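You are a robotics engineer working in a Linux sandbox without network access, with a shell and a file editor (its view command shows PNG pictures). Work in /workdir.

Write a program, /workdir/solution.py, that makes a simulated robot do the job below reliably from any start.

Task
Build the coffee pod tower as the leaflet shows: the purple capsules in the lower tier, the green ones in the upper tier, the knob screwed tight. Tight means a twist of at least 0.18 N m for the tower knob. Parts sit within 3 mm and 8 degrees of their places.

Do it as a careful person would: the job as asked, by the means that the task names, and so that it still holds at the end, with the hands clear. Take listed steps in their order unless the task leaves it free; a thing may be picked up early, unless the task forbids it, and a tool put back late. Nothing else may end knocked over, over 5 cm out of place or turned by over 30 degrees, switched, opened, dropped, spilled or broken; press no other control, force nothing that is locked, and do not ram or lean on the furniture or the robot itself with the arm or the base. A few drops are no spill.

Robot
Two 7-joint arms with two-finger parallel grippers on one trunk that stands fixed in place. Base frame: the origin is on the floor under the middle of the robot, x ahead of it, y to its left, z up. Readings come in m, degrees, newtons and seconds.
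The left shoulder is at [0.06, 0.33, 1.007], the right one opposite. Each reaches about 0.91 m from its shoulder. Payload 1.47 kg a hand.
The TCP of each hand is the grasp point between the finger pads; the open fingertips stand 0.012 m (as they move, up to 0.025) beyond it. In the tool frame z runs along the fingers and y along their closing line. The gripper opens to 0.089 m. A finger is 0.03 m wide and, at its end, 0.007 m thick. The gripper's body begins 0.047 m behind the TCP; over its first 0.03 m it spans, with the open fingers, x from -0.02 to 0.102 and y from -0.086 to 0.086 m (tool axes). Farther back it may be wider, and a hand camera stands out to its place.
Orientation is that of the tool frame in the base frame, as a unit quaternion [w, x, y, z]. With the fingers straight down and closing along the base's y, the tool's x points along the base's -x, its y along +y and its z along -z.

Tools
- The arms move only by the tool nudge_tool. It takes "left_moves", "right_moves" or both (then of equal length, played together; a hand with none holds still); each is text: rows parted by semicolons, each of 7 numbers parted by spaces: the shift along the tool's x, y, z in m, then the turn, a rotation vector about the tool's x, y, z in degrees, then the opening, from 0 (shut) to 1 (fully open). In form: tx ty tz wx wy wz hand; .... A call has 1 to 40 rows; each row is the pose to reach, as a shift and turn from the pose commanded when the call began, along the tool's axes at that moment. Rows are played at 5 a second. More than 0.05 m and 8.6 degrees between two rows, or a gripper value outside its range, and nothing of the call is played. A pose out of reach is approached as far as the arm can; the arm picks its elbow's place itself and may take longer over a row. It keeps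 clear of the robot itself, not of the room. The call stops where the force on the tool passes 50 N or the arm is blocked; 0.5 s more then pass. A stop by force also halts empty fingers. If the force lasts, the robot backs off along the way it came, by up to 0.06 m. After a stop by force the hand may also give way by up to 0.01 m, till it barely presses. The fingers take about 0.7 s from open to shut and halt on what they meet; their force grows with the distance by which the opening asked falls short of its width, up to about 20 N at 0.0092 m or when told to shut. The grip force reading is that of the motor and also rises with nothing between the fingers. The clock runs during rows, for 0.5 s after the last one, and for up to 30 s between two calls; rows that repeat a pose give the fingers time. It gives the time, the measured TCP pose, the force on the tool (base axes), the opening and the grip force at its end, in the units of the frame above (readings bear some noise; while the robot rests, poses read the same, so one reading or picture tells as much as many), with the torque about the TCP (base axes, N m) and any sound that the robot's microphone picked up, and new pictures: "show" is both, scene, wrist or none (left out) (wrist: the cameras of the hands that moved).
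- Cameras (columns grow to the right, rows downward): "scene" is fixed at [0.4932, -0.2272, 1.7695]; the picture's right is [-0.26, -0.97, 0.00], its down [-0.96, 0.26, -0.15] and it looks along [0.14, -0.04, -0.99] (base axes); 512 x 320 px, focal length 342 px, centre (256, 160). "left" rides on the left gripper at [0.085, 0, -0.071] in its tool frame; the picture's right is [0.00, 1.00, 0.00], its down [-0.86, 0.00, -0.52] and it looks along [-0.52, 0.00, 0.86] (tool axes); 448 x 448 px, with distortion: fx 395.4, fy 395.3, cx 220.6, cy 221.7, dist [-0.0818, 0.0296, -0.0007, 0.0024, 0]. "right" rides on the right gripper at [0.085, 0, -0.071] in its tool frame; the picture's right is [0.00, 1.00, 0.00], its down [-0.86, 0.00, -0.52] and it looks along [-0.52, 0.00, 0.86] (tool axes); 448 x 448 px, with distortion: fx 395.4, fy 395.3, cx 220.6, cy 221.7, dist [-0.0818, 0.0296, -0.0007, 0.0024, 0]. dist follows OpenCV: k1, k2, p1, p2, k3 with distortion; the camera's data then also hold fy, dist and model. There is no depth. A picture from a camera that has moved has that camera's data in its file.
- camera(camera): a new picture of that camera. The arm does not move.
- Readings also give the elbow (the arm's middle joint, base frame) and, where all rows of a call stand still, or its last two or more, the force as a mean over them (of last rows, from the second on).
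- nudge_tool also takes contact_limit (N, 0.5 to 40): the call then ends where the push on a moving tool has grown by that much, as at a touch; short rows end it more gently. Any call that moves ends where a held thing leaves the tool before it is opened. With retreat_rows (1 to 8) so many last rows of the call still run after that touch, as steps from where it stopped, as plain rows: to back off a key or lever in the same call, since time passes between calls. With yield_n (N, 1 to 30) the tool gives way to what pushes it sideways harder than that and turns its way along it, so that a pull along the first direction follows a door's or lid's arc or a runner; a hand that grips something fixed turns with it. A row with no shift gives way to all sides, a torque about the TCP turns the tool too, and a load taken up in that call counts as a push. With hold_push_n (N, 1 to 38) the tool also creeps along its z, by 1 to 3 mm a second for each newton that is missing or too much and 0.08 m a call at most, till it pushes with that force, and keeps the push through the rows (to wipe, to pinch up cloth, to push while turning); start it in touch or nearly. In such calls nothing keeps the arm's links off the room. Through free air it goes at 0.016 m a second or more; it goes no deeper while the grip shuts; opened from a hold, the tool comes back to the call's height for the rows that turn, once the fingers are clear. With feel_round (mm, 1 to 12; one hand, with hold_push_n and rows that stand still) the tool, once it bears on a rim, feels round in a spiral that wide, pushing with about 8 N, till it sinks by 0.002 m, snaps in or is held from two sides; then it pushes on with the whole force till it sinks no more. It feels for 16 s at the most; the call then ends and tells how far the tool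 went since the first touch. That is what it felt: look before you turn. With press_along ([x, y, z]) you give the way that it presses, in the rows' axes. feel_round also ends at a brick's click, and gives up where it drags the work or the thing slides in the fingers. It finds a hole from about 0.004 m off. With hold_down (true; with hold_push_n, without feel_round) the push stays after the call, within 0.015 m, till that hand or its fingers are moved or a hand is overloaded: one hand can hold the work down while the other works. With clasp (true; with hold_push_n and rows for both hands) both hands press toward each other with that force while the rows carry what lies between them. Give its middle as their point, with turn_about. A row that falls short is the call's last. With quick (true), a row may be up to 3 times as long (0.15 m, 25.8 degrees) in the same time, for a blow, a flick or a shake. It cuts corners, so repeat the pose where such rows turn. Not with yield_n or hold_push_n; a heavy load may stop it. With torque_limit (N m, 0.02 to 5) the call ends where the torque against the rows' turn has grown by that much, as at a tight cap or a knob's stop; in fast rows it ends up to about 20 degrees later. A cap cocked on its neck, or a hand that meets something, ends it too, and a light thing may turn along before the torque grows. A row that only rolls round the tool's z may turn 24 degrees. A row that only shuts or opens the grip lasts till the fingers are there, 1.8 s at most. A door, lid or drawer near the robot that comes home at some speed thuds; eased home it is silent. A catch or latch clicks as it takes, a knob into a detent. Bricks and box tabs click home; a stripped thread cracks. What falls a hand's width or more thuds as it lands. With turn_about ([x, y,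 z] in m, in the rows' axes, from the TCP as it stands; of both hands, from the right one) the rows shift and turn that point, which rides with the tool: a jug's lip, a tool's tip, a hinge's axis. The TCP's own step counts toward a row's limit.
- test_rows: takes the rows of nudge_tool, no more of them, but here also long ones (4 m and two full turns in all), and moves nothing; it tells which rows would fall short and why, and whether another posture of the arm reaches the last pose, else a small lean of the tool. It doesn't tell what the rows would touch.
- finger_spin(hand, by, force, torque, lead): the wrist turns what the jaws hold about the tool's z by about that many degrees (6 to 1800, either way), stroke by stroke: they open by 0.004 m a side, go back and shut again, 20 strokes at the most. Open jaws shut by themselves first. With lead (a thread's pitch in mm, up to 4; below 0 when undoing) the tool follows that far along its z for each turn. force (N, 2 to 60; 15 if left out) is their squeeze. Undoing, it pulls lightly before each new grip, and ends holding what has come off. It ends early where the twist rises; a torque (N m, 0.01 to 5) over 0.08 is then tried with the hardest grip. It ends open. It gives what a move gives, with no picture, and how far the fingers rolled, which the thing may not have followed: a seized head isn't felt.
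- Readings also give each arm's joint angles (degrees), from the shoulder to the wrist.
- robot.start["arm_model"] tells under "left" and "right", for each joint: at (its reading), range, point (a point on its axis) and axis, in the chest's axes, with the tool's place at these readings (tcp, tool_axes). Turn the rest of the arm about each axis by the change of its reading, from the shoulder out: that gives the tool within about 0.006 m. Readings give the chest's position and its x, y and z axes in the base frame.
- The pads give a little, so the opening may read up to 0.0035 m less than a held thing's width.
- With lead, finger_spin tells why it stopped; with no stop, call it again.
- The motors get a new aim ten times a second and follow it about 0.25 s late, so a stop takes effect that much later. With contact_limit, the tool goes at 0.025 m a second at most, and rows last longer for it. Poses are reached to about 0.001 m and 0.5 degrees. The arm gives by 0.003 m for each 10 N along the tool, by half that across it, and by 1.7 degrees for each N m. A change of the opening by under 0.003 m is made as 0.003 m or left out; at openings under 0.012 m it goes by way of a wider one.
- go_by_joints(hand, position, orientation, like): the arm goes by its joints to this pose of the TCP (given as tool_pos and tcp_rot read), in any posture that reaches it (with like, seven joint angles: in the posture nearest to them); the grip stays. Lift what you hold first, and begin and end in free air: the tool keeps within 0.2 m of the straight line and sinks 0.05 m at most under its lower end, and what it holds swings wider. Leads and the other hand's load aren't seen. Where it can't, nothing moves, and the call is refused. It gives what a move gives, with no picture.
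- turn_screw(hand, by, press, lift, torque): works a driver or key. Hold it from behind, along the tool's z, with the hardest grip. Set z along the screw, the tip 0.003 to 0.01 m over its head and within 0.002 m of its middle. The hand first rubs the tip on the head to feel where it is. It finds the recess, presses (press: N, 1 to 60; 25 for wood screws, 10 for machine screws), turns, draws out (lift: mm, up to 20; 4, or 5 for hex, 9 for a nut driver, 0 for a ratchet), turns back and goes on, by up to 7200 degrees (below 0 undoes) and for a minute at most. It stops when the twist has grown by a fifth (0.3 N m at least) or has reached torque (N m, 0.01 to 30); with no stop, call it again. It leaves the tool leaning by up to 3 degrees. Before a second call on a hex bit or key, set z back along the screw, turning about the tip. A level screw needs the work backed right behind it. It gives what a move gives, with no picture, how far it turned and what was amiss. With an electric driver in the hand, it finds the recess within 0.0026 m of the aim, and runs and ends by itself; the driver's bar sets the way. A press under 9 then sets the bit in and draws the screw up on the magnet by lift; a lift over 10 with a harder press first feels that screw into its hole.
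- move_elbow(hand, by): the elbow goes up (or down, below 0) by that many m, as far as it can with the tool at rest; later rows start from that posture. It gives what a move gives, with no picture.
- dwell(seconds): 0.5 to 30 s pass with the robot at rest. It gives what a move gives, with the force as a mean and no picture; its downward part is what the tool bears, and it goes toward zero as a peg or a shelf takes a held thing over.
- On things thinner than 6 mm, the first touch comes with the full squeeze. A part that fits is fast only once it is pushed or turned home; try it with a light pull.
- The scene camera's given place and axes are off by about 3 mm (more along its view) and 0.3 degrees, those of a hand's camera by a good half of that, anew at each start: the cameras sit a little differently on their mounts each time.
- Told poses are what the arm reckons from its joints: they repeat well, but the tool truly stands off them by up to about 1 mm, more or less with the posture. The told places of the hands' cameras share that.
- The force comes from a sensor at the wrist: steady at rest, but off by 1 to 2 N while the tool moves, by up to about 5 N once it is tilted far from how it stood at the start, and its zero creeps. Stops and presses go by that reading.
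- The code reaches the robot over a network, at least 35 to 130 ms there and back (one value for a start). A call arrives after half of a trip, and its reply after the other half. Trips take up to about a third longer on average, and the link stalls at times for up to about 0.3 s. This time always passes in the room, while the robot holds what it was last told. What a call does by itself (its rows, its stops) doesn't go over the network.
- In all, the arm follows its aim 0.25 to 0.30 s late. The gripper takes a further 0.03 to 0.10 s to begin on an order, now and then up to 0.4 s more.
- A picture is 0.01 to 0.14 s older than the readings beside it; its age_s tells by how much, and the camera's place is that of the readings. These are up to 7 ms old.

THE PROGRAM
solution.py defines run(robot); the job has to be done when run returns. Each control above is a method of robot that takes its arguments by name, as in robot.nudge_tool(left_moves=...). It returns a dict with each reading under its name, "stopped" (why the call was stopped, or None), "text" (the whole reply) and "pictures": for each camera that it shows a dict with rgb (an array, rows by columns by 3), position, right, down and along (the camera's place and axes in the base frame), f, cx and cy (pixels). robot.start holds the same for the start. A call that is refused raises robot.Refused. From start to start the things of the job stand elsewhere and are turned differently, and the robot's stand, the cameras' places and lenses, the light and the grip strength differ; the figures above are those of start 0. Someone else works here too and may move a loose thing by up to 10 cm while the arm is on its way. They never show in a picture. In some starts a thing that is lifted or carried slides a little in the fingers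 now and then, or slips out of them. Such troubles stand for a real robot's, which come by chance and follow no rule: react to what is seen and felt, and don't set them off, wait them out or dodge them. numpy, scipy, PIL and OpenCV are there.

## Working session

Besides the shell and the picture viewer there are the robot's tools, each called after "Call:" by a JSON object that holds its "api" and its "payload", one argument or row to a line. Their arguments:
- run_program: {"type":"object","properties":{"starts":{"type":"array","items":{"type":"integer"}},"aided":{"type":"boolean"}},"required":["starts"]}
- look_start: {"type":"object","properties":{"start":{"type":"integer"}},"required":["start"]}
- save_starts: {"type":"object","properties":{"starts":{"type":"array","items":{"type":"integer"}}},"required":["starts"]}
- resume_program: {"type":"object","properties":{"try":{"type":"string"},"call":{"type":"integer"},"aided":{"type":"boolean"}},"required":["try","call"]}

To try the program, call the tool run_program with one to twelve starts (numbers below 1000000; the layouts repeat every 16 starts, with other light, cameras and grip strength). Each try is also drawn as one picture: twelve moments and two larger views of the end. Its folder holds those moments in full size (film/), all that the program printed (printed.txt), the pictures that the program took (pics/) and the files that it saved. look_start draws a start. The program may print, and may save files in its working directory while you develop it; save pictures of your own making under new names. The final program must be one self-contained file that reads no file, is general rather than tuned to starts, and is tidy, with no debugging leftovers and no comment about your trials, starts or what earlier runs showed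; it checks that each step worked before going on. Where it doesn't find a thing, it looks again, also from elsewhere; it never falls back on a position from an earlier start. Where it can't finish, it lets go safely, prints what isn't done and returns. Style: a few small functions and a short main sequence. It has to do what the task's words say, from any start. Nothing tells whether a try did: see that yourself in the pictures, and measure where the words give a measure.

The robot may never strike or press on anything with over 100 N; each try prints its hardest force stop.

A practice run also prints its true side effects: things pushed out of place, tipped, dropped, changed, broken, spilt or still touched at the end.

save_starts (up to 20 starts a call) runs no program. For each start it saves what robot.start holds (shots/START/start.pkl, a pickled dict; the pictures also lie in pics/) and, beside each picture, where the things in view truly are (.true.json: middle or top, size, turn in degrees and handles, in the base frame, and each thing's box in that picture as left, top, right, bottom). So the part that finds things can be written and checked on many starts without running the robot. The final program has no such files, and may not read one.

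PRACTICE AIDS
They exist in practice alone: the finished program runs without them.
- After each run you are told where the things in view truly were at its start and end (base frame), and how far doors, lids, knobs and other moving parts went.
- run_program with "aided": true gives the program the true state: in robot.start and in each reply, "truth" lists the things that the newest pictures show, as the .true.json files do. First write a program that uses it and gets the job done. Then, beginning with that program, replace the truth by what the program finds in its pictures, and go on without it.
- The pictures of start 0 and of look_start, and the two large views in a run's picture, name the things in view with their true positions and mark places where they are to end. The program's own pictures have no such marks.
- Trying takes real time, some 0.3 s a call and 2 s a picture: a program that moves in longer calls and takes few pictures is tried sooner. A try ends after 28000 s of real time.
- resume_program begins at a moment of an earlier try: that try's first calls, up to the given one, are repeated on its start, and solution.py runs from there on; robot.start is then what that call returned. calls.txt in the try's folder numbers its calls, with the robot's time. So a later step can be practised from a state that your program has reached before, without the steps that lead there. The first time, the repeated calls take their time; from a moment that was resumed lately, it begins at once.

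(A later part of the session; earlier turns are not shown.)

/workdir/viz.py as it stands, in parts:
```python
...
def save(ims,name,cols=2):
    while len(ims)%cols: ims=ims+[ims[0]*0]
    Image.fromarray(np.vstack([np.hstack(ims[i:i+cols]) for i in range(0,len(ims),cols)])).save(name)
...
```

View /workdir/v/last12.png

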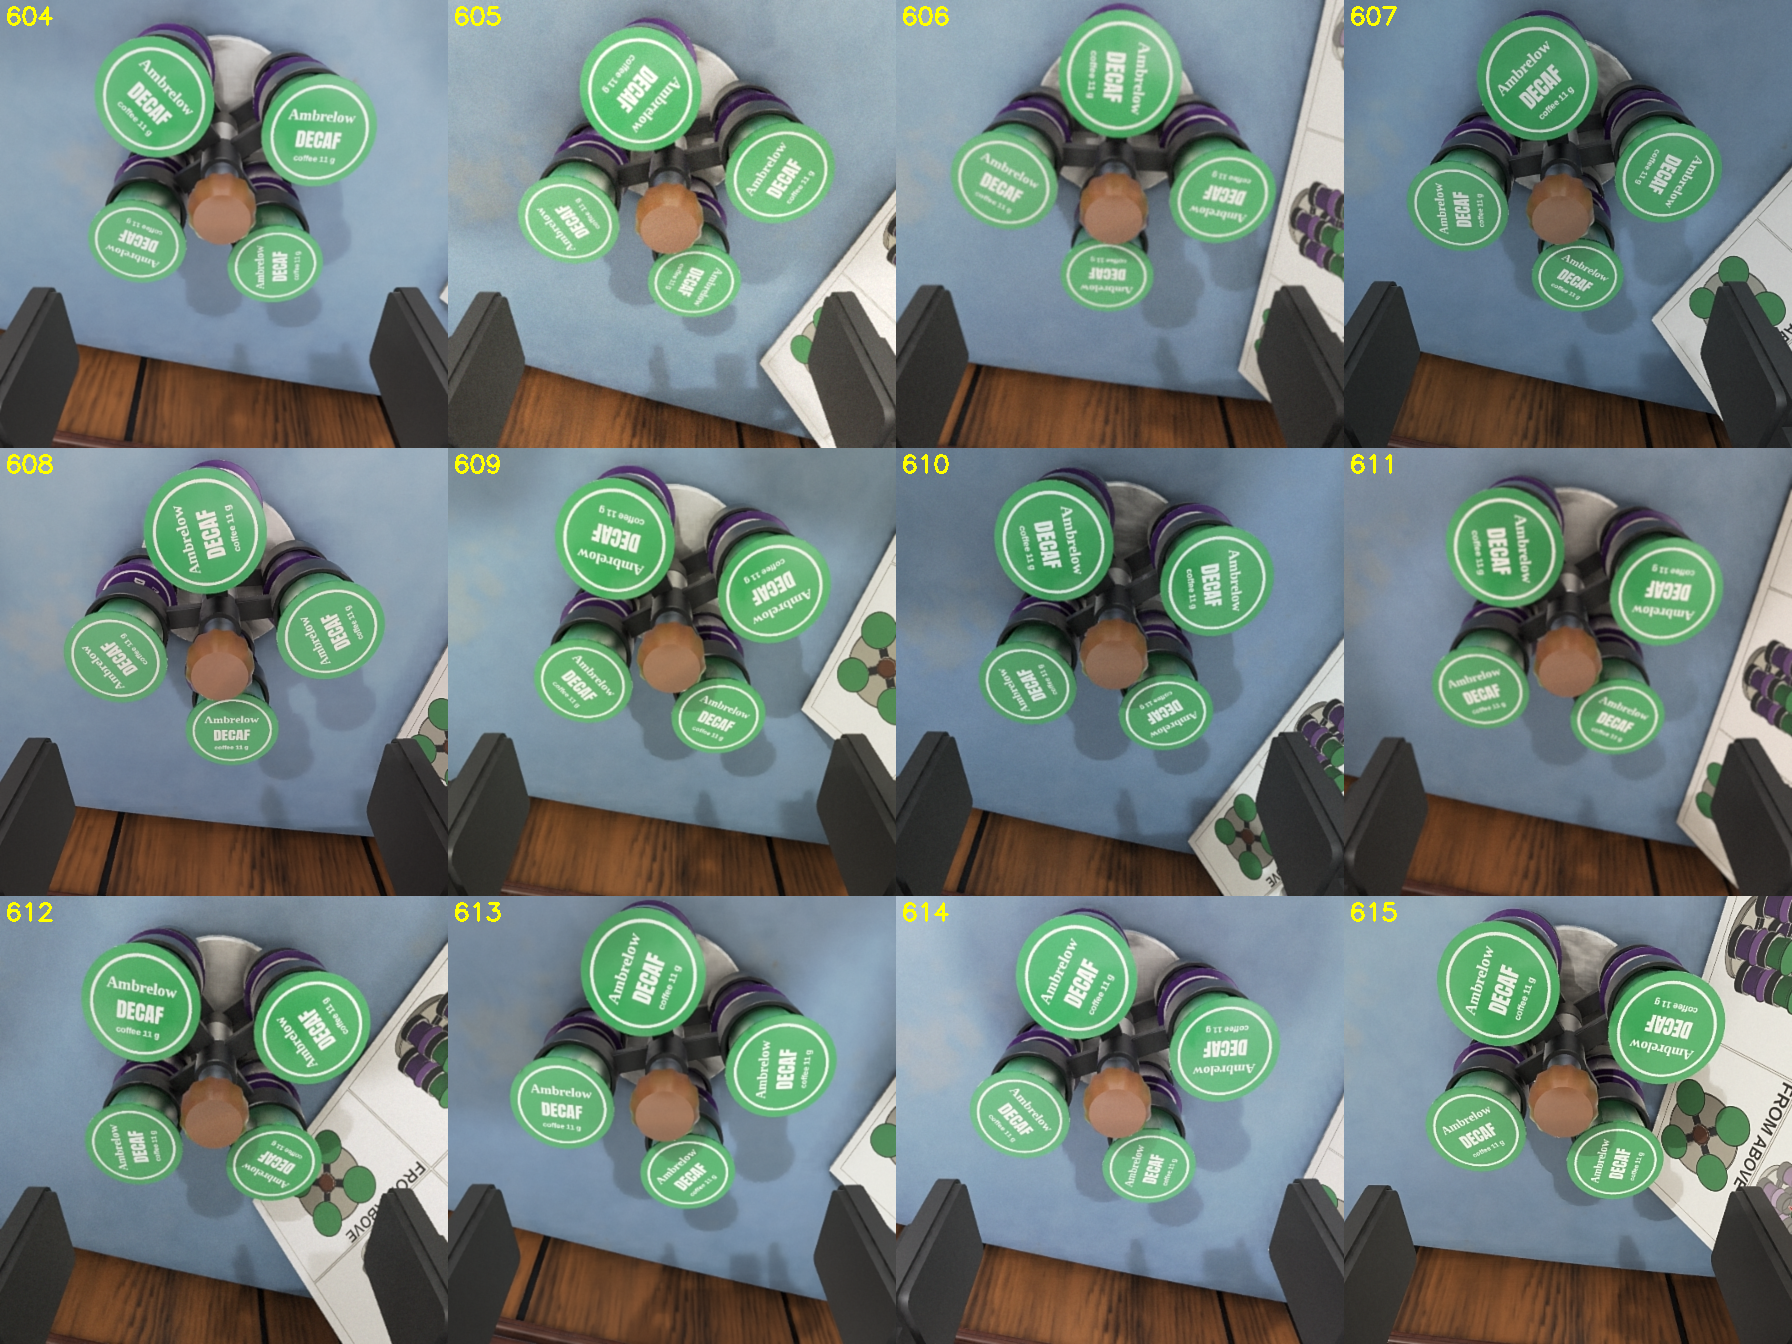

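```bash
cd /workdir && ls runs/046_start608/pics | grep png | sort -n | tail -12; python3 - <<'E'
import glob,numpy as np,cv2
from PIL import Image
fs=sorted(glob.glob('runs/046_start608/pics/*.png'),key=lambda f:int(f.split('/')[-1].split('_')[0]))[-4:]
ims=[]
for f in fs:
    im=np.array(Image.open(f).convert('RGB')).copy()[0:340,50:400]
    im=cv2.resize(im,None,fx=2.2,fy=2.2,interpolation=cv2.INTER_CUBIC)
    cv2.putText(im,f.split('/')[-1],(5,24),0,0.8,(255,255,0),2); ims.append(im)
Image.fromarray(np.vstack([np.hstack(ims[:2]),np.hstack(ims[2:])])).save('v/608.png')
E
grep -n "^def " solution.py | tr '\n' ' '
```

```text
321_right.png
325_right.png
344_right.png
348_right.png
356_right.png
368_right.png
373_right.png
386_right.png
444_right.png
446_right.png
448_right.png
450_right.png
31:def rotation(vector): 36:def rotation_vector(matrix): 41:def frame(position=(0, 0, 0), turn=(0, 0, 0)): 48:def moved(pose, points): 52:def tool_frame(hand): 58:def hand_pose(tool, near_yaw): 64:def changes(x=0, y=0, z=0, pitch=0, yaw=0): 70:def unit(vector): 74:def heading(vector): 78:def wrap(angle, period=360): 82:def distance(a, b): 86:def steps(start, corners, stride=0.04, turn=8.0): 99:def fingertip(width): 104:def hand_boxes(width): 116:def hand_points(width): 132:def lathe(tone, *rings, at=(0, 0), sides=32): 139:def box(tone, x, y, z, turn=0): 235:def solids_of(things): 247:def cells(points): 252:def paint(canvas, pixels, value): 297:def table_map(views, colour, level): 310:def back_to_front(view, things): 317:def outline(view, solids): 344:def find_edges(view, pixels, normals, steps, reach): 358:def fit(views, things, pivot, spread, reaches=NEAR, mount_spread=(0,) * 6): 392:def search(views, things, pivot, starts, spread=(0.01, 0.01, 0, 0, 0, 20), enough=1.0, **options):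 403:def candidates(views, kind, allowed=True): 538:def heights(solids): 546:def grown(field, margin): 550:def look_up(field, points): 555:def distances_from(point): 559:def best_place(merit): 563:def settle(views, kind, place, reaches=NEAR): 574:def find_table(views): 696:def above(hand, z=TRAVEL): 700:def route(arm, scene, goal): 714:def ramp(arm, scene, corners, z): 725:def travel(arm, scene, goal): 732:def rate_room(hands, width, field): 740:def rate_posture(arm, scene, hands, field): 756:def rate(arm, scene, hands, width, part=None): 768:def hands_for(arm, tools): 774:def span(part, way): 781:def grasps(arm, part, way): 790:def choose_grasp(arm, scene, part, way, goals): 805:def choose_goal(arm, scene, goals): 814:def free_goals(arms, scene, part, rest): 822:def easy_goals(arms, scene, part, rest, way): 840:def look_from(arm, scene, hands): 850:def look_round(arm, scene, base, z): 856:def find_base(arm, scene, views): 875:def see_tower(views, tower, starts=NUDGED): 885:def review(arm, scene): 901:def survey(arm, scene, attempt): 912:def see_again(arm, scene, part): 931:def see_in_hand(arm): 944:def check_seated(arm, scene, number, seat): 957:def lower(arm, z, limit=3): 964:def squeeze(arm, part, way): 971:def check_grip(arm): 976:def pick(arm, scene, part, way, goals): 1002:def hand_at(arm, goal): 1007:def bring(arm, scene, goals, z=TRAVEL): 1015:def approach(arm, scene, goal): 1025:def let_go(arm): 1034:def put_down(arm, scene, part, goals): 1044:def slide(arm, scene, part, shifts): 1055:def insert(arm, z, tolerance, turns): 1069:def park(arm, scene): 1080:def way_to_use(part): 1086:def ways_to_shift(part): 1090:def shift_aside(arms, scene, part): 1107:def free(arms, scene, part): 1115:def shift_base(arm, scene, shift): 1124:def make_room(arms, scene): 1134:def tipped_goals(arm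, scene, part): 1143:def fetch(arms, scene, part, seats): 1157:def add_part(arms, scene, number): 1182:def start_thread(arm, scene, seat): 1198:def stroke(arm, start, knob, turns, limit, **options): 1209:def screw_tight(arm, scene): 1230:def build(arms, scene, attempt): 1249:def run(robot): 
```

View /workdir/v/608.png

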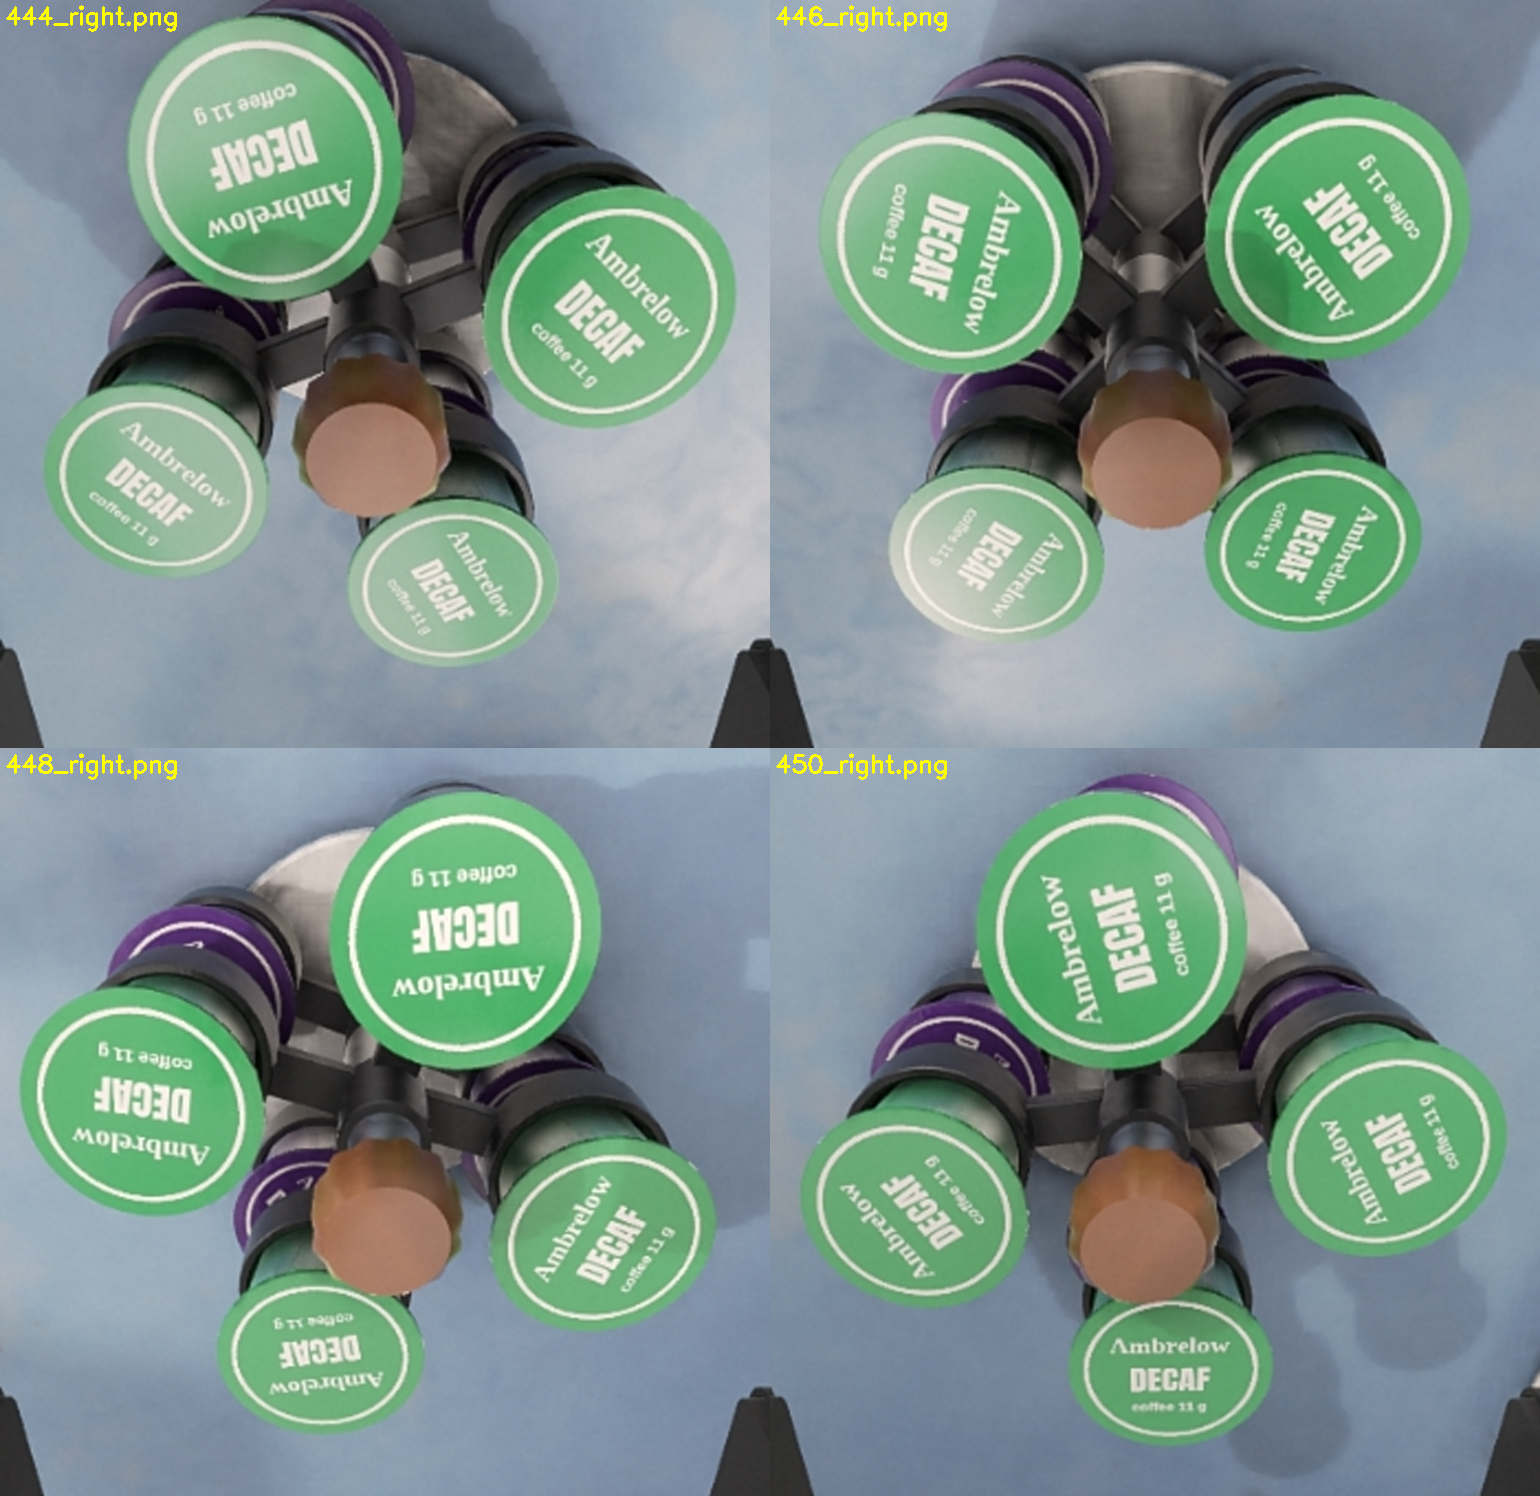

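View /workdir/runs/046_start608/film.png

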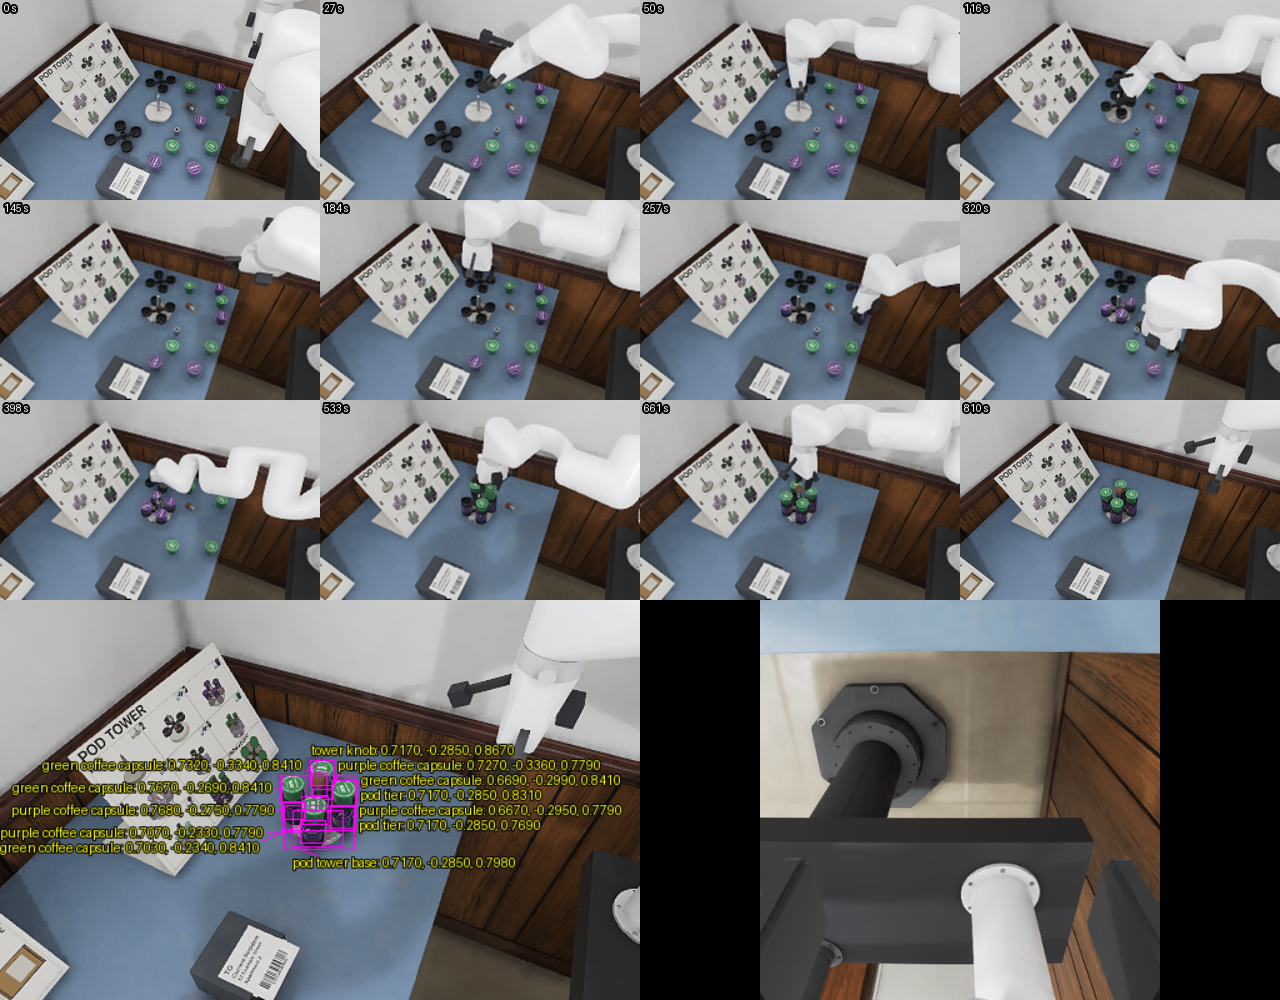

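```bash
cd /workdir && sed -n 1,30p solution.py && sed -n 128,235p solution.py
```

```text
"""Builds the coffee pod tower. Lengths are in metres, angles in degrees.

A hand pose is (x, y, z, yaw, lean): yaw is the side to which its camera stands out, and lean
swings the fingers from straight down toward that side. A part's pose is a 4 x 4 matrix whose
origin is the middle of the face that the part stands on.
"""
from copy import copy
from dataclasses import dataclass, replace
from itertools import compress, product

import cv2
import numpy as np
from scipy import ndimage
from scipy.spatial.transform import Rotation

TABLE = 0.74
TRAVEL = 0.94
REACH = 0.68  # how far from its shoulder a hand still hangs plumb over the tower
FULL_OPENING = 0.089
SWING = 38
UP = np.array([0.0, 0.0, 1.0])
RISE = np.array([0.0, 0.0, 1.0, 0.0, 0.0])


class Failed(Exception):
    """A step did not work."""


# ---------------------------------------------------------------- geometry

STEPS = {"dark": (-0.6, -0.6, -0.6), "light": (0.6, 0.6, 0.6), "rim": (-0.6, -0.6, -0.6),
         "body": (0, 0, 0), "face": (0, 0, 0), "hole": (0, 0, 0), "metal": (0, 0, 0)}


def lathe(tone, *rings, at=(0, 0), sides=32):
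    """A solid from (half width, height) rings, in millimetres."""
    angles = (np.arange(sides) + 0.5) * 2 * np.pi / sides
    circle = np.c_[np.cos(angles), np.sin(angles)] * (np.sqrt(2) if sides == 4 else 1.003)
    return tone, np.vstack([np.c_[circle * radius + at, np.full(sides, z)] for radius, z in rings]) / 1000


def box(tone, x, y, z, turn=0):
    corners = np.stack(np.meshgrid(x, y, z), -1).reshape(-1, 3) / 1000
    return tone, corners @ rotation(turn * UP).T


CUPS = 52.7 * np.array([(1, 1), (-1, 1), (-1, -1), (1, -1)]) / np.sqrt(2)
CAPSULE = [lathe("face", (17.5, 0)), lathe("body", (17.5, 0), (22.2, 43)), lathe("face", (25, 45)),
           lathe("light", (21.6, 45)), lathe("dark", (20.2, 45))]


@dataclass(eq=False)
class Kind:
    name: str
    solids: list
    colour: str           # the layer of a picture in which it stands out ...
    pattern: list         # ... as these flat solids, each with its value
    level: float          # ... at this height over the table
    turns: tuple = (0,)   # turns of the pattern to try
    guesses: tuple = (0,)  # further turns from which to fit the outline
    width: float = 0.0    # between the fingers
    hold: float = 0.0     # where on its axis they hold it
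    lying: tuple = ()     # on its side: the height of its origin and the rise of its axis
    heart: float = 0.0    # where on its axis its colour is centred

    @property
    def height(self):
        return max(corners[:, 2].max() for _, corners in self.solids)

    @property
    def radius(self):
        return max(np.hypot(*corners.T[:2]).max() for _, corners in self.solids)

    @property
    def on_side(self):
        return frame((-self.heart, 0, self.lying[0]), (0, 90 - self.lying[1], 0))

    @property
    def on_head(self):
        return frame(UP * self.height, (0, 180, 0))


BASE = Kind("base", [lathe("body", (58, 0), (58, 13.5)), lathe("face", (58, 13.5)),
                     *[lathe("metal", (5, low), (5, high), sides=4) for low, high in ((13.5, 44), (44, 76), (76, 104))],
                     lathe("light", (5, 104), (3.3, 106.3), sides=4),
                     lathe("metal", (4.1, 106.3), (4.1, 115.3), (3.2, 117.5)), lathe("light", (3.2, 117.5))],
            "red", [lathe(0, (68, 0)), lathe(1, (58, 0))], 0.014, (0,), (0,), 0.010, 0.092)
POST = replace(BASE, solids=BASE.solids[2:])
TIER = Kind("tier", [*[box("dark", (-40, 40), (-6, 6), (0, 6), turn) for turn in (45, 135)],
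                     *[lathe("dark", (23.6, 0), (24.2, 16), at=cup) for cup in CUPS],
                     *[lathe("rim", (21, 16), at=cup) for cup in CUPS],
                     lathe("dark", (11, 0), (11, 30)), lathe("face", (10.8, 30)), lathe("hole", (5.4, 30), sides=4)],
            "grey", [lathe(0, (80, 0)), lathe(-1, (14, 0)), *[lathe(-1, (23, 0), at=cup) for cup in CUPS]], 0.012,
            tuple(range(0, 90, 10)), (0,), 0.022, 0.027)
SPACER = Kind("spacer", [lathe("metal", (11, 0), (11, 32)), lathe("face", (11, 32)), lathe("hole", (5.5, 32), sides=4)],
              "blue", [lathe(0, (24, 0)), lathe(-1, (12, 0))], 0.022, (0,), (0, 30, 60), 0.022, 0.032, (0.011, 0), 0.016)
KNOB = Kind("knob", [lathe("metal", (8.3, 0), (8.3, 22.6)), lathe("body", (9.3, 22.6), (14.3, 27), (14.3, 39), (12, 43)),
                     lathe("face", (12, 43))],
            "brown", [lathe(0, (26, 0)), lathe(1, (13, 0))], 0.022, (0,), (0,), 0.030, 0.035, (0.015, 0), 0.030)
PURPLE, GREEN = (Kind(f"{colour} capsule", CAPSULE, colour, [lathe(0, (35, 0)), lathe(1, (25, 0))], 0.040,
                      (0,), (0,), 0.050, 0.041, (0.0183, 9.5), 0.022) for colour in ("purple", "green"))
LEAFLET = Kind("leaflet", [("light", np.array([(z * 0.7 + back, y, z) for y in (-0.21, 0.21) for back in (0, 0.003)
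                                               for z in (low, low + 0.0265)])) for low in np.arange(10) * 0.0265],
               "red", [box(0, (-12, 12), (-250, 250), 0), box(1, (0, 12), (-210, 210), 0)], 0.004, tuple(range(-30, 31, 2)))
FEEDER = Kind("label feeder", [box("dark", (-23, 95), (-60, 60), (0, 75)), box("light", (-47, 47), (-47, 47), (75,))],
              "red", [box(0, (-54, 102), (-66, 66), 0), box(-1, (-23, 95), (-60, 60), 0), box(1, (-47, 47), (-47, 47), 0)],
              0.075, tuple(range(0, 360, 10)), (0, 90, 180, 270))

# By its number in the order of building: each part, the part that it rests on (the base is 0), and where on that (mm).
PLAN = dict(enumerate([(TIER, 0, (0, 0, 14)), *[(PURPLE, 1, (*cup, 3)) for cup in CUPS], (SPACER, 1, (0, 0, 30)),
                       (TIER, 6, (0, 0, 32)), *[(GREEN, 7, (*cup, 3)) for cup in CUPS], (KNOB, 7, (0, 0, 38))], 1))
UPPER_TIER, LAST = 7, 12


@dataclass(eq=False)
class Thing:
    kind: Kind
    pose: np.ndarray
    support: float = 0.0  # the share of its outline that the pictures bear out

    @property
    def solids(self):
        return [(tone, moved(self.pose, corners)) for tone, corners in self.kind.solids]

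    @property
    def middle(self):
        return frame(self.pose[:3, 3] + self.pose[:3, 2] * self.kind.height / 2)

    @property
    def stands(self):
        return self.pose[2, 2] > 0.7

    @property
    def lies(self):
        return abs(self.pose[2, 2]) < 0.7


def solids_of(things):
```

```bash
cd /workdir && sed -n 836,1265p solution.py
```

```text
NUDGED = changes((0, -0.016, 0.016), (0, -0.016, 0.016), yaw=(0, 18, -18, 36, -36))
PUSHED = np.r_[NUDGED, changes(np.arange(-6, 7) * 0.017, np.arange(-6, 7) * 0.017)]


def look_from(arm, scene, hands):
    arm.opening = FULL_OPENING
    travel(arm, scene, above(hands[0], max(hands[0, 2], TRAVEL)))
    views = []
    for hand in hands:
        arm.move(hand)
        views.append(View(arm))
    return views


def look_round(arm, scene, base, z):
    away = base.pose[:2, 3] - arm.shoulder[:2]
    place = arm.shoulder[:2] + unit(away) * min(np.linalg.norm(away), REACH)
    return look_from(arm, scene, np.array([(*place, z, heading(away) + turn, 0) for turn in (-100, -35, 30, 95)]))


def find_base(arm, scene, views):
    """Measures the base and its post from all round, and with them the camera's place on the hand."""
    places = [place for _, place in candidates(views, BASE)[:3]] + [base.pose for base in scene.tower.values()]
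    if not places:
        raise Failed("the base is not to be seen")
    arm.mount, sliding = np.eye(4), (0.01, 0.01, 0, 0, 0, 0)
    base = max((settle(views, BASE, place) for place in places), key=lambda thing: thing.support)
    base, = fit(views, [base], base.pose, sliding, mount_spread=MOUNT_SPREAD)
    close = look_round(arm, scene, base, 0.89)
    base, = fit(views + close, [base], base.pose, sliding, mount_spread=MOUNT_SPREAD)
    turns = changes(yaw=range(0, 90, 15))
    base, = search(close, [base], base.pose, turns, (0.001, 0.001, 0, 0, 0, 10), reaches=(3, 3, 2, 2))
    base, = fit(views + close, [base], base.pose, (0.01, 0.01, 0, 0, 0, 5), (3, 3, 2, 2), MOUNT_SPREAD)
    if min(fit([view], [base], base.pose, (0,) * 6, (3,))[0].support for view in close) < 0.3:
        raise Failed("the base is not where it was seen")
    post, = fit(close, [Thing(POST, base.pose)], base.pose, (0.001, 0.001, 0.002, 1, 1, 10), (3,) * 8)
    scene.tower = {0: Thing(BASE, frame(base.pose[:3, 3], heading(post.pose[:3, 0]) * UP))}


def see_tower(views, tower, starts=NUDGED):
    """The tower's parts where the views show them, should it have slid or turned."""
    spread = (0.005, 0.005, 0, 0, 0, 2 if len(tower) > 1 else 0)
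    rough = search(views, tower.values(), tower[0].pose, starts, spread, 0.68, reaches=FAR[:5])
    parts = fit(views, rough, rough[0].pose, spread, FAR[5:])
    if rough[0].support < 0.58:
        raise Failed("the tower is no longer where it was")
    return dict(zip(tower, parts))


def review(arm, scene):
    """Looks whether the parts on the top tier, and the next part, sit in their places; one stuck above counts as loose."""
    views = look_round(arm, scene, scene.tower[0], TRAVEL + 0.02)
    scene.tower, scene.loose = see_tower(views, scene.tower, PUSHED), []
    top = UPPER_TIER if UPPER_TIER in scene.tower else 1
    for number in [number for number in scene.tower if number > top] + scene.missing[:1]:
        kind, seat = PLAN[number][0], scene.seats(number)[0]
        starts = changes(z=np.r_[0, -0.007, -0.004, np.arange(0.006, 0.87 - seat[2, 3], 0.007)])
        part, = search(views, [Thing(kind, seat)], seat, starts, (0.003, 0.003, 0.003, 0, 0, 3), 0.65)
        scene.tower.pop(number, None)
        if part.support > 0.55 and distance(part.pose, seat) < 0.004 and part.pose[2, 3] < seat[2, 3] + 0.004:
            scene.tower[number] = Thing(kind, part.pose if kind is KNOB else seat)
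        elif part.support > 0.55:
            scene.loose.append(part)


def survey(arm, scene, attempt):
    """Looks over the whole table, from other places at each attempt."""
    views = look_from(arm, scene, VIEWPOINTS + ELSEWHERE[attempt % len(ELSEWHERE)])
    if len(scene.tower) < 2:
        scene.front, scene.wall = find_table(views)
        find_base(arm, scene, views)
    if attempt:
        review(arm, scene)
    scene.take_stock(views)


def see_again(arm, scene, part):
    """Looks closely at a part before it is taken, unless it is hidden; tells whether it rests the way it was thought to."""
    view, kind, before = View(arm), part.kind, part.pose
    whole = len(outline(view, back_to_front(view, [part]))[0])
    view.others = solids_of(thing for thing in scene.things if thing is not part and distance(thing.pose, before) < 0.15)
    if len(outline(view, back_to_front(view, [part]))[0]) < 0.3 * whole:
        return True
    pivot = frame(part.middle[:3, 3], heading(before[:3, 2]) * UP)
    starts = changes((0, -0.01, 0.01), (0, -0.01, 0.01), yaw=(0, -20, 20) if part.lies else kind.guesses)
    seen, = search([view], [part], pivot, starts, (0.01, 0.01, 0.001 * part.lies, 0, 5 * part.lies, 20), 0.8, reaches=FAR)
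    if seen.support < 0.6:
        place = frame((*moved(before, UP * kind.heart)[0, :2], TABLE))
        seen = max(seen, settle([view], kind, place, FAR), key=lambda thing: thing.support)
    if seen.support < 0.45:
        raise Failed(f"the {kind.name} is no longer where it was")
    part.pose = seen.pose
    return abs(seen.pose[2, 2] - before[2, 2]) < 0.5


def see_in_hand(arm):
    """Looks how the held part sits in the fingers."""
    view, kind, hold = View(arm), arm.held.kind, arm.held.pose
    pivot = arm.tool @ frame(hold[:3, 3] + hold[:3, 2] * kind.hold, (0, np.degrees(np.arctan2(hold[0, 2], hold[2, 2])), 0))
    starts = changes(x=(0, -0.007, 0.007), z=(0, -0.007, 0.007), pitch=(0, -15, 15))
    seen, = search([view], [Thing(kind, arm.tool @ hold)], pivot, starts, (0.004, 0.0007, 0.004, 0, 5, 4), 0.55)
    change = np.linalg.inv(pivot) @ seen.pose @ np.linalg.inv(view.tool @ hold) @ pivot
    if seen.support < 0.35:
        raise Failed(f"the {kind.name} sits askew in the fingers")
    arm.held.pose, view.others = np.linalg.inv(arm.tool) @ seen.pose, seen.solids
    return view


def check_seated(arm, scene, number, seat):
    """Looks whether the part sits in its place, and counts it to the tower."""
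    view = View(arm)
    tower = see_tower([view], {**scene.tower, number: Thing(PLAN[number][0], seat)})
    part = tower[number]
    seen, = fit([view], [part], part.pose, (0.003, 0.003, 0, 0, 0, 4))
    if seen.support < 0.35 or distance(seen.pose, part.pose) > 0.0035:
        raise Failed(f"the {part.kind.name} does not sit in its place")
    part.pose[:3, :3], scene.tower = seen.pose[:3, :3], tower


# ---------------------------------------------------------------- handling

def lower(arm, z, limit=3):
    """Goes straight down to a height, or to a touch, and tells how far it stays above that height."""
    if arm.hand[2] > z + 0.0001:
        arm.play(steps(arm.hand, [above(arm.hand, z)], max(0.004, (arm.hand[2] - z) / 39)), contact_limit=limit)
    return arm.hand[2] - z


def squeeze(arm, part, way):
    width, by_its_rim = span(part, way), part.kind.solids is CAPSULE and part.pose[2, 2] > -0.7
    arm.grip(0.012 if way is PINCHING else width - (0.006 if by_its_rim else 0.012))
    if not arm.grips or arm.width > width + 0.011:
        raise Failed(f"the fingers missed the {part.kind.name}")


def check_grip(arm):
    if not arm.grips:
        raise Failed(f"the {arm.held.kind.name} has left the fingers")


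def pick(arm, scene, part, way, goals):
    """Takes the part so that it can go to one of the goals; tells whether that plan stood up to a close look."""
    width, before = span(part, way), frame()
    for _ in range(6):
        grasp = choose_grasp(arm, scene, part, way, goals)
        if grasp is None:
            return False
        arm.opening = width + CLEARANCE
        if (abs(grasp - arm.hand) > (0.008, 0.008, 1, 6, 6)).any():
            travel(arm, scene, above(grasp))
        arm.move(grasp + 0.05 * RISE)
        if distance(part.pose, before) < 0.004:
            break
        before = part.pose
        if not see_again(arm, scene, part):
            return False
    else:
        raise Failed(f"the {part.kind.name} cannot be made out")
    if lower(arm, grasp[2]) > 0.003 and lower(arm, grasp[2]) > 0.003:
        raise Failed(f"the hand met something on its way to the {part.kind.name}")
    squeeze(arm, part, way)
    scene.loose.remove(part)
    arm.held, arm.grasp = Thing(part.kind, np.linalg.inv(tool_frame(grasp)) @ part.pose), grasp
    return True


def hand_at(arm, goal):
    """The hand pose that has the held part at the goal."""
    return hands_for(arm, goal @ np.linalg.inv(arm.held.pose))


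def bring(arm, scene, goals, z=TRAVEL):
    """Carries the held part over the best of the goals, at least as high as z, and gives that one's index."""
    index = choose_goal(arm, scene, goals)
    travel(arm, scene, above(hand_at(arm, goals[index]), z))
    check_grip(arm)
    return index


def approach(arm, scene, goal):
    """Brings the held part to just over what lies under the goal; gives the hand's height at the goal."""
    hand = hand_at(arm, goal)
    beneath = look_up(grown(scene.heights(), arm.held.kind.radius), goal[:3, 3])
    clear = hand + RISE * (max(beneath - goal[2, 3], 0) + 0.012)
    arm.move(above(hand, max(arm.hand[2], clear[2])))
    arm.move(clear, stride=0.005, contact_limit=5)
    return hand[2]


def let_go(arm):
    arm.held = None
    if arm.grips:
        arm.grip(arm.width + CLEARANCE)
    if arm.hand[2] < TRAVEL - 0.01:
        arm.play([arm.hand + 0.035 * RISE])
    arm.move(above(arm.hand, max(arm.hand[2], TRAVEL)))


def put_down(arm, scene, part, goals):
    part.pose = goals[bring(arm, scene, goals, TABLE)]
    if part.stands:
        see_in_hand(arm)
    lower(arm, approach(arm, scene, part.pose) - 0.002, 1.5)
    check_grip(arm)
    let_go(arm)
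    scene.loose.append(part)


def slide(arm, scene, part, shifts):
    """Takes the held part straight along the best of the shifts, just off the table, and leaves it there."""
    shift = shifts[choose_goal(arm, scene, shifts @ part.pose)]
    part.pose, hand = shift @ part.pose, arm.hand + (*shift[:3, 3], 0, 0)
    arm.play([arm.hand + 0.005 * RISE])
    arm.move(hand + 0.005 * RISE, stride=0.005, contact_limit=12)
    lower(arm, hand[2] - 0.001)
    let_go(arm)
    scene.loose.append(part)


def insert(arm, z, tolerance, turns):
    """Lowers the held part into its seat, feeling for the way in at these turns; tells whether it got there."""
    yaw, gap = arm.hand[3], lower(arm, z - 0.001)
    for turn in turns:
        if gap < tolerance or not arm.grips:
            break
        if turn:
            arm.play(steps(arm.hand, [np.array([*arm.hand[:3] + 0.003 * UP, yaw + turn, arm.hand[4]])]))
        arm.roll([0] * 5, hold_push_n=4, feel_round=2, press_along=(-arm.tool[2, :3]).tolist())
        gap = lower(arm, z - 0.001)
    check_grip(arm)
    return -0.005 < gap < tolerance


def park(arm, scene):
    """Puts back what the hand holds and takes it out of the way."""
    if arm.held and arm.grips and arm.hand[2] > arm.grasp[2] + 0.008:
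        travel(arm, scene, above(arm.grasp))
        lower(arm, arm.grasp[2], 4)
    let_go(arm)
    travel(arm, scene, np.array([0.40, 0.42 if arm.side == "left" else -0.26, 1.08, 0, 0]))


# ---------------------------------------------------------------- getting parts ready

def way_to_use(part):
    if not part.stands:
        return TIPPING if part.lies else FLIPPING
    return PLUMB if part.kind is KNOB else FROM_ABOVE


def ways_to_shift(part):
    return (ACROSS, ENDWISE) if part.lies else (FROM_ABOVE,)


def shift_aside(arms, scene, part):
    """Moves a part to an easy place or at least draws it into more room, with either arm; tells whether it can."""
    teams, shifts = (arms[:1], arms), scene.ways_out(part)
    for users, way in [*product(teams, ways_to_shift(part)), *product(teams, [PINCHING])]:
        arm = users[-1]
        goals = shifts @ part.pose if way is PINCHING else easy_goals(users, scene, part, part.pose, way_to_use(part))
        if choose_grasp(arm, scene, part, way, goals) is not None:
            for idle in users[:-1]:
                park(idle, scene)
            if pick(arm, scene, part, way, goals):
                slide(arm, scene, part, shifts) if way is PINCHING else put_down(arm, scene, part, goals)
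            for helper in users[1:]:
                park(helper, scene)
            return True
    return False


def free(arms, scene, part):
    """Moves a part that is hard to take, or else one of its neighbours."""
    near = [other for other in scene.loose if distance(other.middle, part.middle) < other.kind.radius + 0.08]
    near.sort(key=lambda other: distance(other.middle, part.middle))
    if not any(shift_aside(arms, scene, other) for other in near):
        raise Failed(f"neither hand can take the {part.kind.name}")


def shift_base(arm, scene, shift):
    """Moves the bare base by its post."""
    base = scene.tower.pop(0)
    scene.loose.append(base)
    if not pick(arm, scene, base, SQUARE, shift @ base.pose):
        raise Failed("the hand cannot take the base")
    slide(arm, scene, base, shift)


def make_room(arms, scene):
    """Moves away the parts that the finished tower would hem in."""
    future = scene.finished()
    future.loose = []
    for part in [part for part in scene.loose if part.kind is not TIER]:
        merits = (rate(arms[0], future, grasps(arms[0], part, way), span(part, way)).max() for way in ways_to_shift(part))
        if distance(part.pose, scene.tower[0].pose) < 0.18 and max(merits) < 0.25:
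            shift_aside(arms, scene, part)


def tipped_goals(arm, scene, part):
    """Where a fallen part may be put next: from its side on its foot, from its head on its side."""
    if part.lies:
        upright = Thing(part.kind, frame(TABLE * UP))
        return easy_goals([arm], scene, part, upright.pose, way_to_use(upright))
    goals = free_goals([arm], scene, part, frame(TABLE * UP) @ part.kind.on_side)
    return (goals[:, None] @ YAWS[::3]).reshape(-1, 4, 4)


def fetch(arms, scene, part, seats):
    """Takes the part so that it can go to a seat; first stands it up, if need be."""
    for _ in range(7):
        arm, way = arms[0], way_to_use(part)
        goals = seats if part.stands else tipped_goals(arm, scene, part)
        if choose_grasp(arm, scene, part, way, goals) is None:
            free(arms, scene, part)
        elif pick(arm, scene, part, way, goals):
            if part.stands:
                return
            put_down(arm, scene, part, goals)
    raise Failed(f"the {part.kind.name} cannot be taken upright")


def add_part(arms, scene, number):
    arm, kind = arms[0], PLAN[number][0]
    if number == UPPER_TIER:
        make_room(arms, scene)
    parts = [part for part in scene.loose if part.kind is kind]
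    if not parts:
        raise Failed(f"no {kind.name} is to be seen")
    part = min(parts, key=lambda part: (not part.stands, distance(part.pose, scene.tower[0].pose)))
    fetch(arms, scene, part, scene.seats(number))
    index = bring(arm, scene, scene.seats(number))
    scene.tower = see_tower([see_in_hand(arm)], scene.tower)
    seat = scene.seats(number)[index]
    if kind is KNOB:
        start_thread(arm, scene, seat)
    elif not insert(arm, approach(arm, scene, seat), 0.010, (0, 0, 5, -5)):
        raise Failed(f"the {kind.name} does not go into its place")
    let_go(arm)
    check_seated(arm, scene, number, seat)


# ---------------------------------------------------------------- the knob

TIGHT = 0.18


def start_thread(arm, scene, seat):
    """Sets the held knob on the stud and turns it till a light pull no longer lifts it."""
    seat = seat @ frame(turn=(heading(seat[:3, 3] - arm.shoulder) + 60 - hand_at(arm, seat)[3]) * UP)
    travel(arm, scene, above(hand_at(arm, seat)))
    for _ in range(2):
        z, idle = approach(arm, scene, seat), arm.push
        insert(arm, z, 0.0025, (0,))
        arm.roll([0, 0, *range(12, 157, 12)], hold_push_n=3, yield_n=1)
        for _ in range(12):
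            arm.roll([0, 0], -0.001)
            if arm.push < idle - 2:
                return
        check_grip(arm)
    raise Failed("the knob does not catch the thread")


def stroke(arm, start, knob, turns, limit, **options):
    """Turns the knob, bearing down so that the tower stays, and rolls back open; gives the twist that it met."""
    idle = arm.twist
    squeeze(arm, knob, PLUMB)
    stopped = arm.roll([0, 0, *turns], hold_push_n=3, torque_limit=limit, **options)
    twist = limit if "torque" in (stopped or "") else arm.twist - idle
    arm.grip(KNOB.width + CLEARANCE)
    arm.roll(np.linspace(0, arm.hand[3] - start[3], 12), arm.hand[2] - start[2])
    return twist


def screw_tight(arm, scene):
    """Runs the knob down in long strokes; wherever it resists, a slow stroke follows to tighten it."""
    knob, axis = scene.tower[LAST], scene.tower[UPPER_TIER].pose[:3, 3]
    start = np.array([*axis + 0.087 * UP, heading(axis - arm.shoulder) + 110, 0])
    arm.opening = KNOB.width + CLEARANCE
    travel(arm, scene, above(start))
    arm.move(above(start))
    if lower(arm, start[2]) > 0.003:
        raise Failed("the hand met something on its way to the knob")
    for _ in range(16):
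        resists = stroke(arm, start, knob, range(24, 241, 24), 0.08, yield_n=1) >= 0.08
        if resists and stroke(arm, start, knob, range(2, 41, 2), 1.75 * TIGHT) > 1.2 * TIGHT:
            return let_go(arm)
    raise Failed("the knob does not get tight")


# ---------------------------------------------------------------- the job

ATTEMPTS = 10


def build(arms, scene, attempt):
    """Goes on with the tower from how things stand now."""
    if attempt:
        park(arms[0], scene)
    park(arms[1], scene)
    survey(arms[0], scene, attempt)
    if len(scene.tower) == 1 and (site := scene.site(arms[0])) is not None:
        shift_base(arms[0], scene, site)
        survey(arms[0], scene, attempt)
    for number in scene.missing:
        add_part(arms, scene, number)
    screw_tight(arms[0], scene)
    review(arms[0], scene)
    if scene.missing:
        raise Failed("not all parts have stayed in their places")
    if scene.tower[LAST].pose[2, 3] > scene.tower[UPPER_TIER].pose[2, 3] + TIER.height + 0.003:
        raise Failed("the knob is not down on the upper tier")


def run(robot):
    arms, scene = (Arm(robot, "right"), Arm(robot, "left")), Scene()
    for attempt in range(ATTEMPTS):
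        try:
            build(arms, scene, attempt)
            print("The tower is built and its knob is tight.")
            break
        except (Failed, robot.Refused) as failure:
            print(f"Held up: {failure}.")
    else:
        undone = [f"placing part {number} ({PLAN[number][0].name})" for number in scene.missing] + ["tightening the knob"]
        print(f"Not done: {', '.join(undone)}.")
    for arm in arms:
        try:
            park(arm, scene)
        except (Failed, robot.Refused):
            arm.grip(arm.width + CLEARANCE)
```

```bash
cd /workdir && ls; ls runs/046_start608/pics | grep png | sort -n | tr '\n' ' '; cat runs/046_start608/pics/450_right.json; grep -n -v nudge_tool runs/046_start608/calls.txt | tail -50 | tr '\n' ';'
```

```text
__pycache__
bp.py
bs.py
build.sh
by.py
by2.py
by3.py
by4.py
by5.py
by6.py
cmp.py
cmp2.py
cov.py
cv.py
d312.py
d319.py
dev.py
e1.py
e2.py
e3.py
e4.py
e5.py
e6.py
e7.py
e8.py
e9.py
ed1.py
ed2.py
ed3.py
ed4.py
ed5.py
fake.py
fault.py
fe.py
final_038.py
final_046.py
fl.py
hd.py
hd2.py
kin.py
kn.py
l1.py
l2.py
l3.py
l4.py
l5.py
lg.py
lib0.py
lib1.py
lib2.py
lv.py
ly.py
lyset.py
me.py
mkexp.py
mkpush.sh
mkres.py
mkscenes.py
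mn.py
mont.py
mp.py
mq.py
mv.py
off.py
offline.py
pc.py
pics
pv.py
q.py
q2.py
rc.py
rec.py
reg.sh
resume.py
rp.py
rs.py
runs
rv.py
short.sh
shots
solution.py
src
src_025
src_028
src_031
src_034
src_037
src_038
src_046
src_new
src_old
st.py
start0
sub.py
sw.py
t.py
t2.py
t401.py
t506.py
tq.py
tr.py
truth.py
tw.py
tw2.py
ty.py
v
viz.py
why.py
why2.py
why3.py
wl.py
x1.py
000_left.png 000_right.png 000_scene.png 013_right.png 016_right.png 022_right.png 025_right.png 028_right.png 030_right.png 039_right.png 041_right.png 044_right.png 047_right.png 053_right.png 060_right.png 072_right.png 075_right.png 094_right.png 096_right.png 102_right.png 104_right.png 107_right.png 110_right.png 120_right.png 122_right.png 124_right.png 127_right.png 132_right.png 139_right.png 148_right.png 151_right.png 158_right.png 167_right.png 174_right.png 182_right.png 190_right.png 194_right.png 200_right.png 208_right.png 212_right.png 218_right.png 229_right.png 233_right.png 239_right.png 249_right.png 252_right.png 257_right.png 265_right.png 269_right.png 274_right.png 282_right.png 285_right.png 291_right.png 299_right.png 304_right.png 313_right.png 321_right.png 325_right.png 344_right.png 348_right.png 356_right.png 368_right.png 373_right.png 386_right.png 444_right.png 446_right.png 448_right.png 450_right.png {"position": [0.7039, -0.1965, 1.0313], "right": [0.987, 0.1605, 0.0042], "down": [0.1354, -0.8461, 0.5156], "along": [0.0864, -0.5083, -0.8568], "f": 395.4, "cx": 220.6, "cy": 221.7, "fy": 395.3, "dist": [-0.0818, 0.0296, -0.0007, 0.0024, 0], "model": "radial", "age_s": 0.08}187:187 362.4 s camera;188:188 363.8 s move_elbow;197:197 383.7 s camera;199:199 390.0 s move_elbow;201:201 391.6 s camera;206:206 401.5 s camera;215:215 432.6 s camera;218:218 438.7 s camera;223:223 448.2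 s camera;230:230 457.6 s camera;232:232 462.4 s move_elbow;234:234 463.9 s camera;239:239 474.2 s camera;246:246 483.6 s camera;249:249 489.5 s camera;255:255 503.3 s camera;262:262 512.7 s camera;264:264 518.1 s move_elbow;267:267 522.1 s camera;268:268 523.9 s move_elbow;273:273 534.0 s move_elbow;275:275 535.8 s camera;281:281 546.0 s move_elbow;283:283 547.2 s camera;285:285 554.0 s move_elbow;287:287 555.6 s camera;292:292 567.2 s move_elbow;294:294 570.5 s move_elbow;302:302 587.4 s move_elbow;305:305 590.3 s camera;308:308 595.1 s camera;314:314 609.9 s move_elbow;316:316 611.5 s camera;317:317 612.6 s move_elbow;325:325 625.5 s move_elbow;327:327 627.1 s camera;332:332 636.3 s camera;343:343 654.3 s move_elbow;345:345 655.5 s camera;347:347 662.2 s move_elbow;392:392 772.7 s move_elbow;395:395 779.2 s move_elbow;397:397 783.6 s move_elbow;399:399 784.8 s camera;401:401 787.5 s camera;403:403 790.3 s camera;405:405 793.1 s camera;406:406 799.4 s move_elbow;409:409 803.9 s move_elbow;411:411 807.1 s move_elbow;
```

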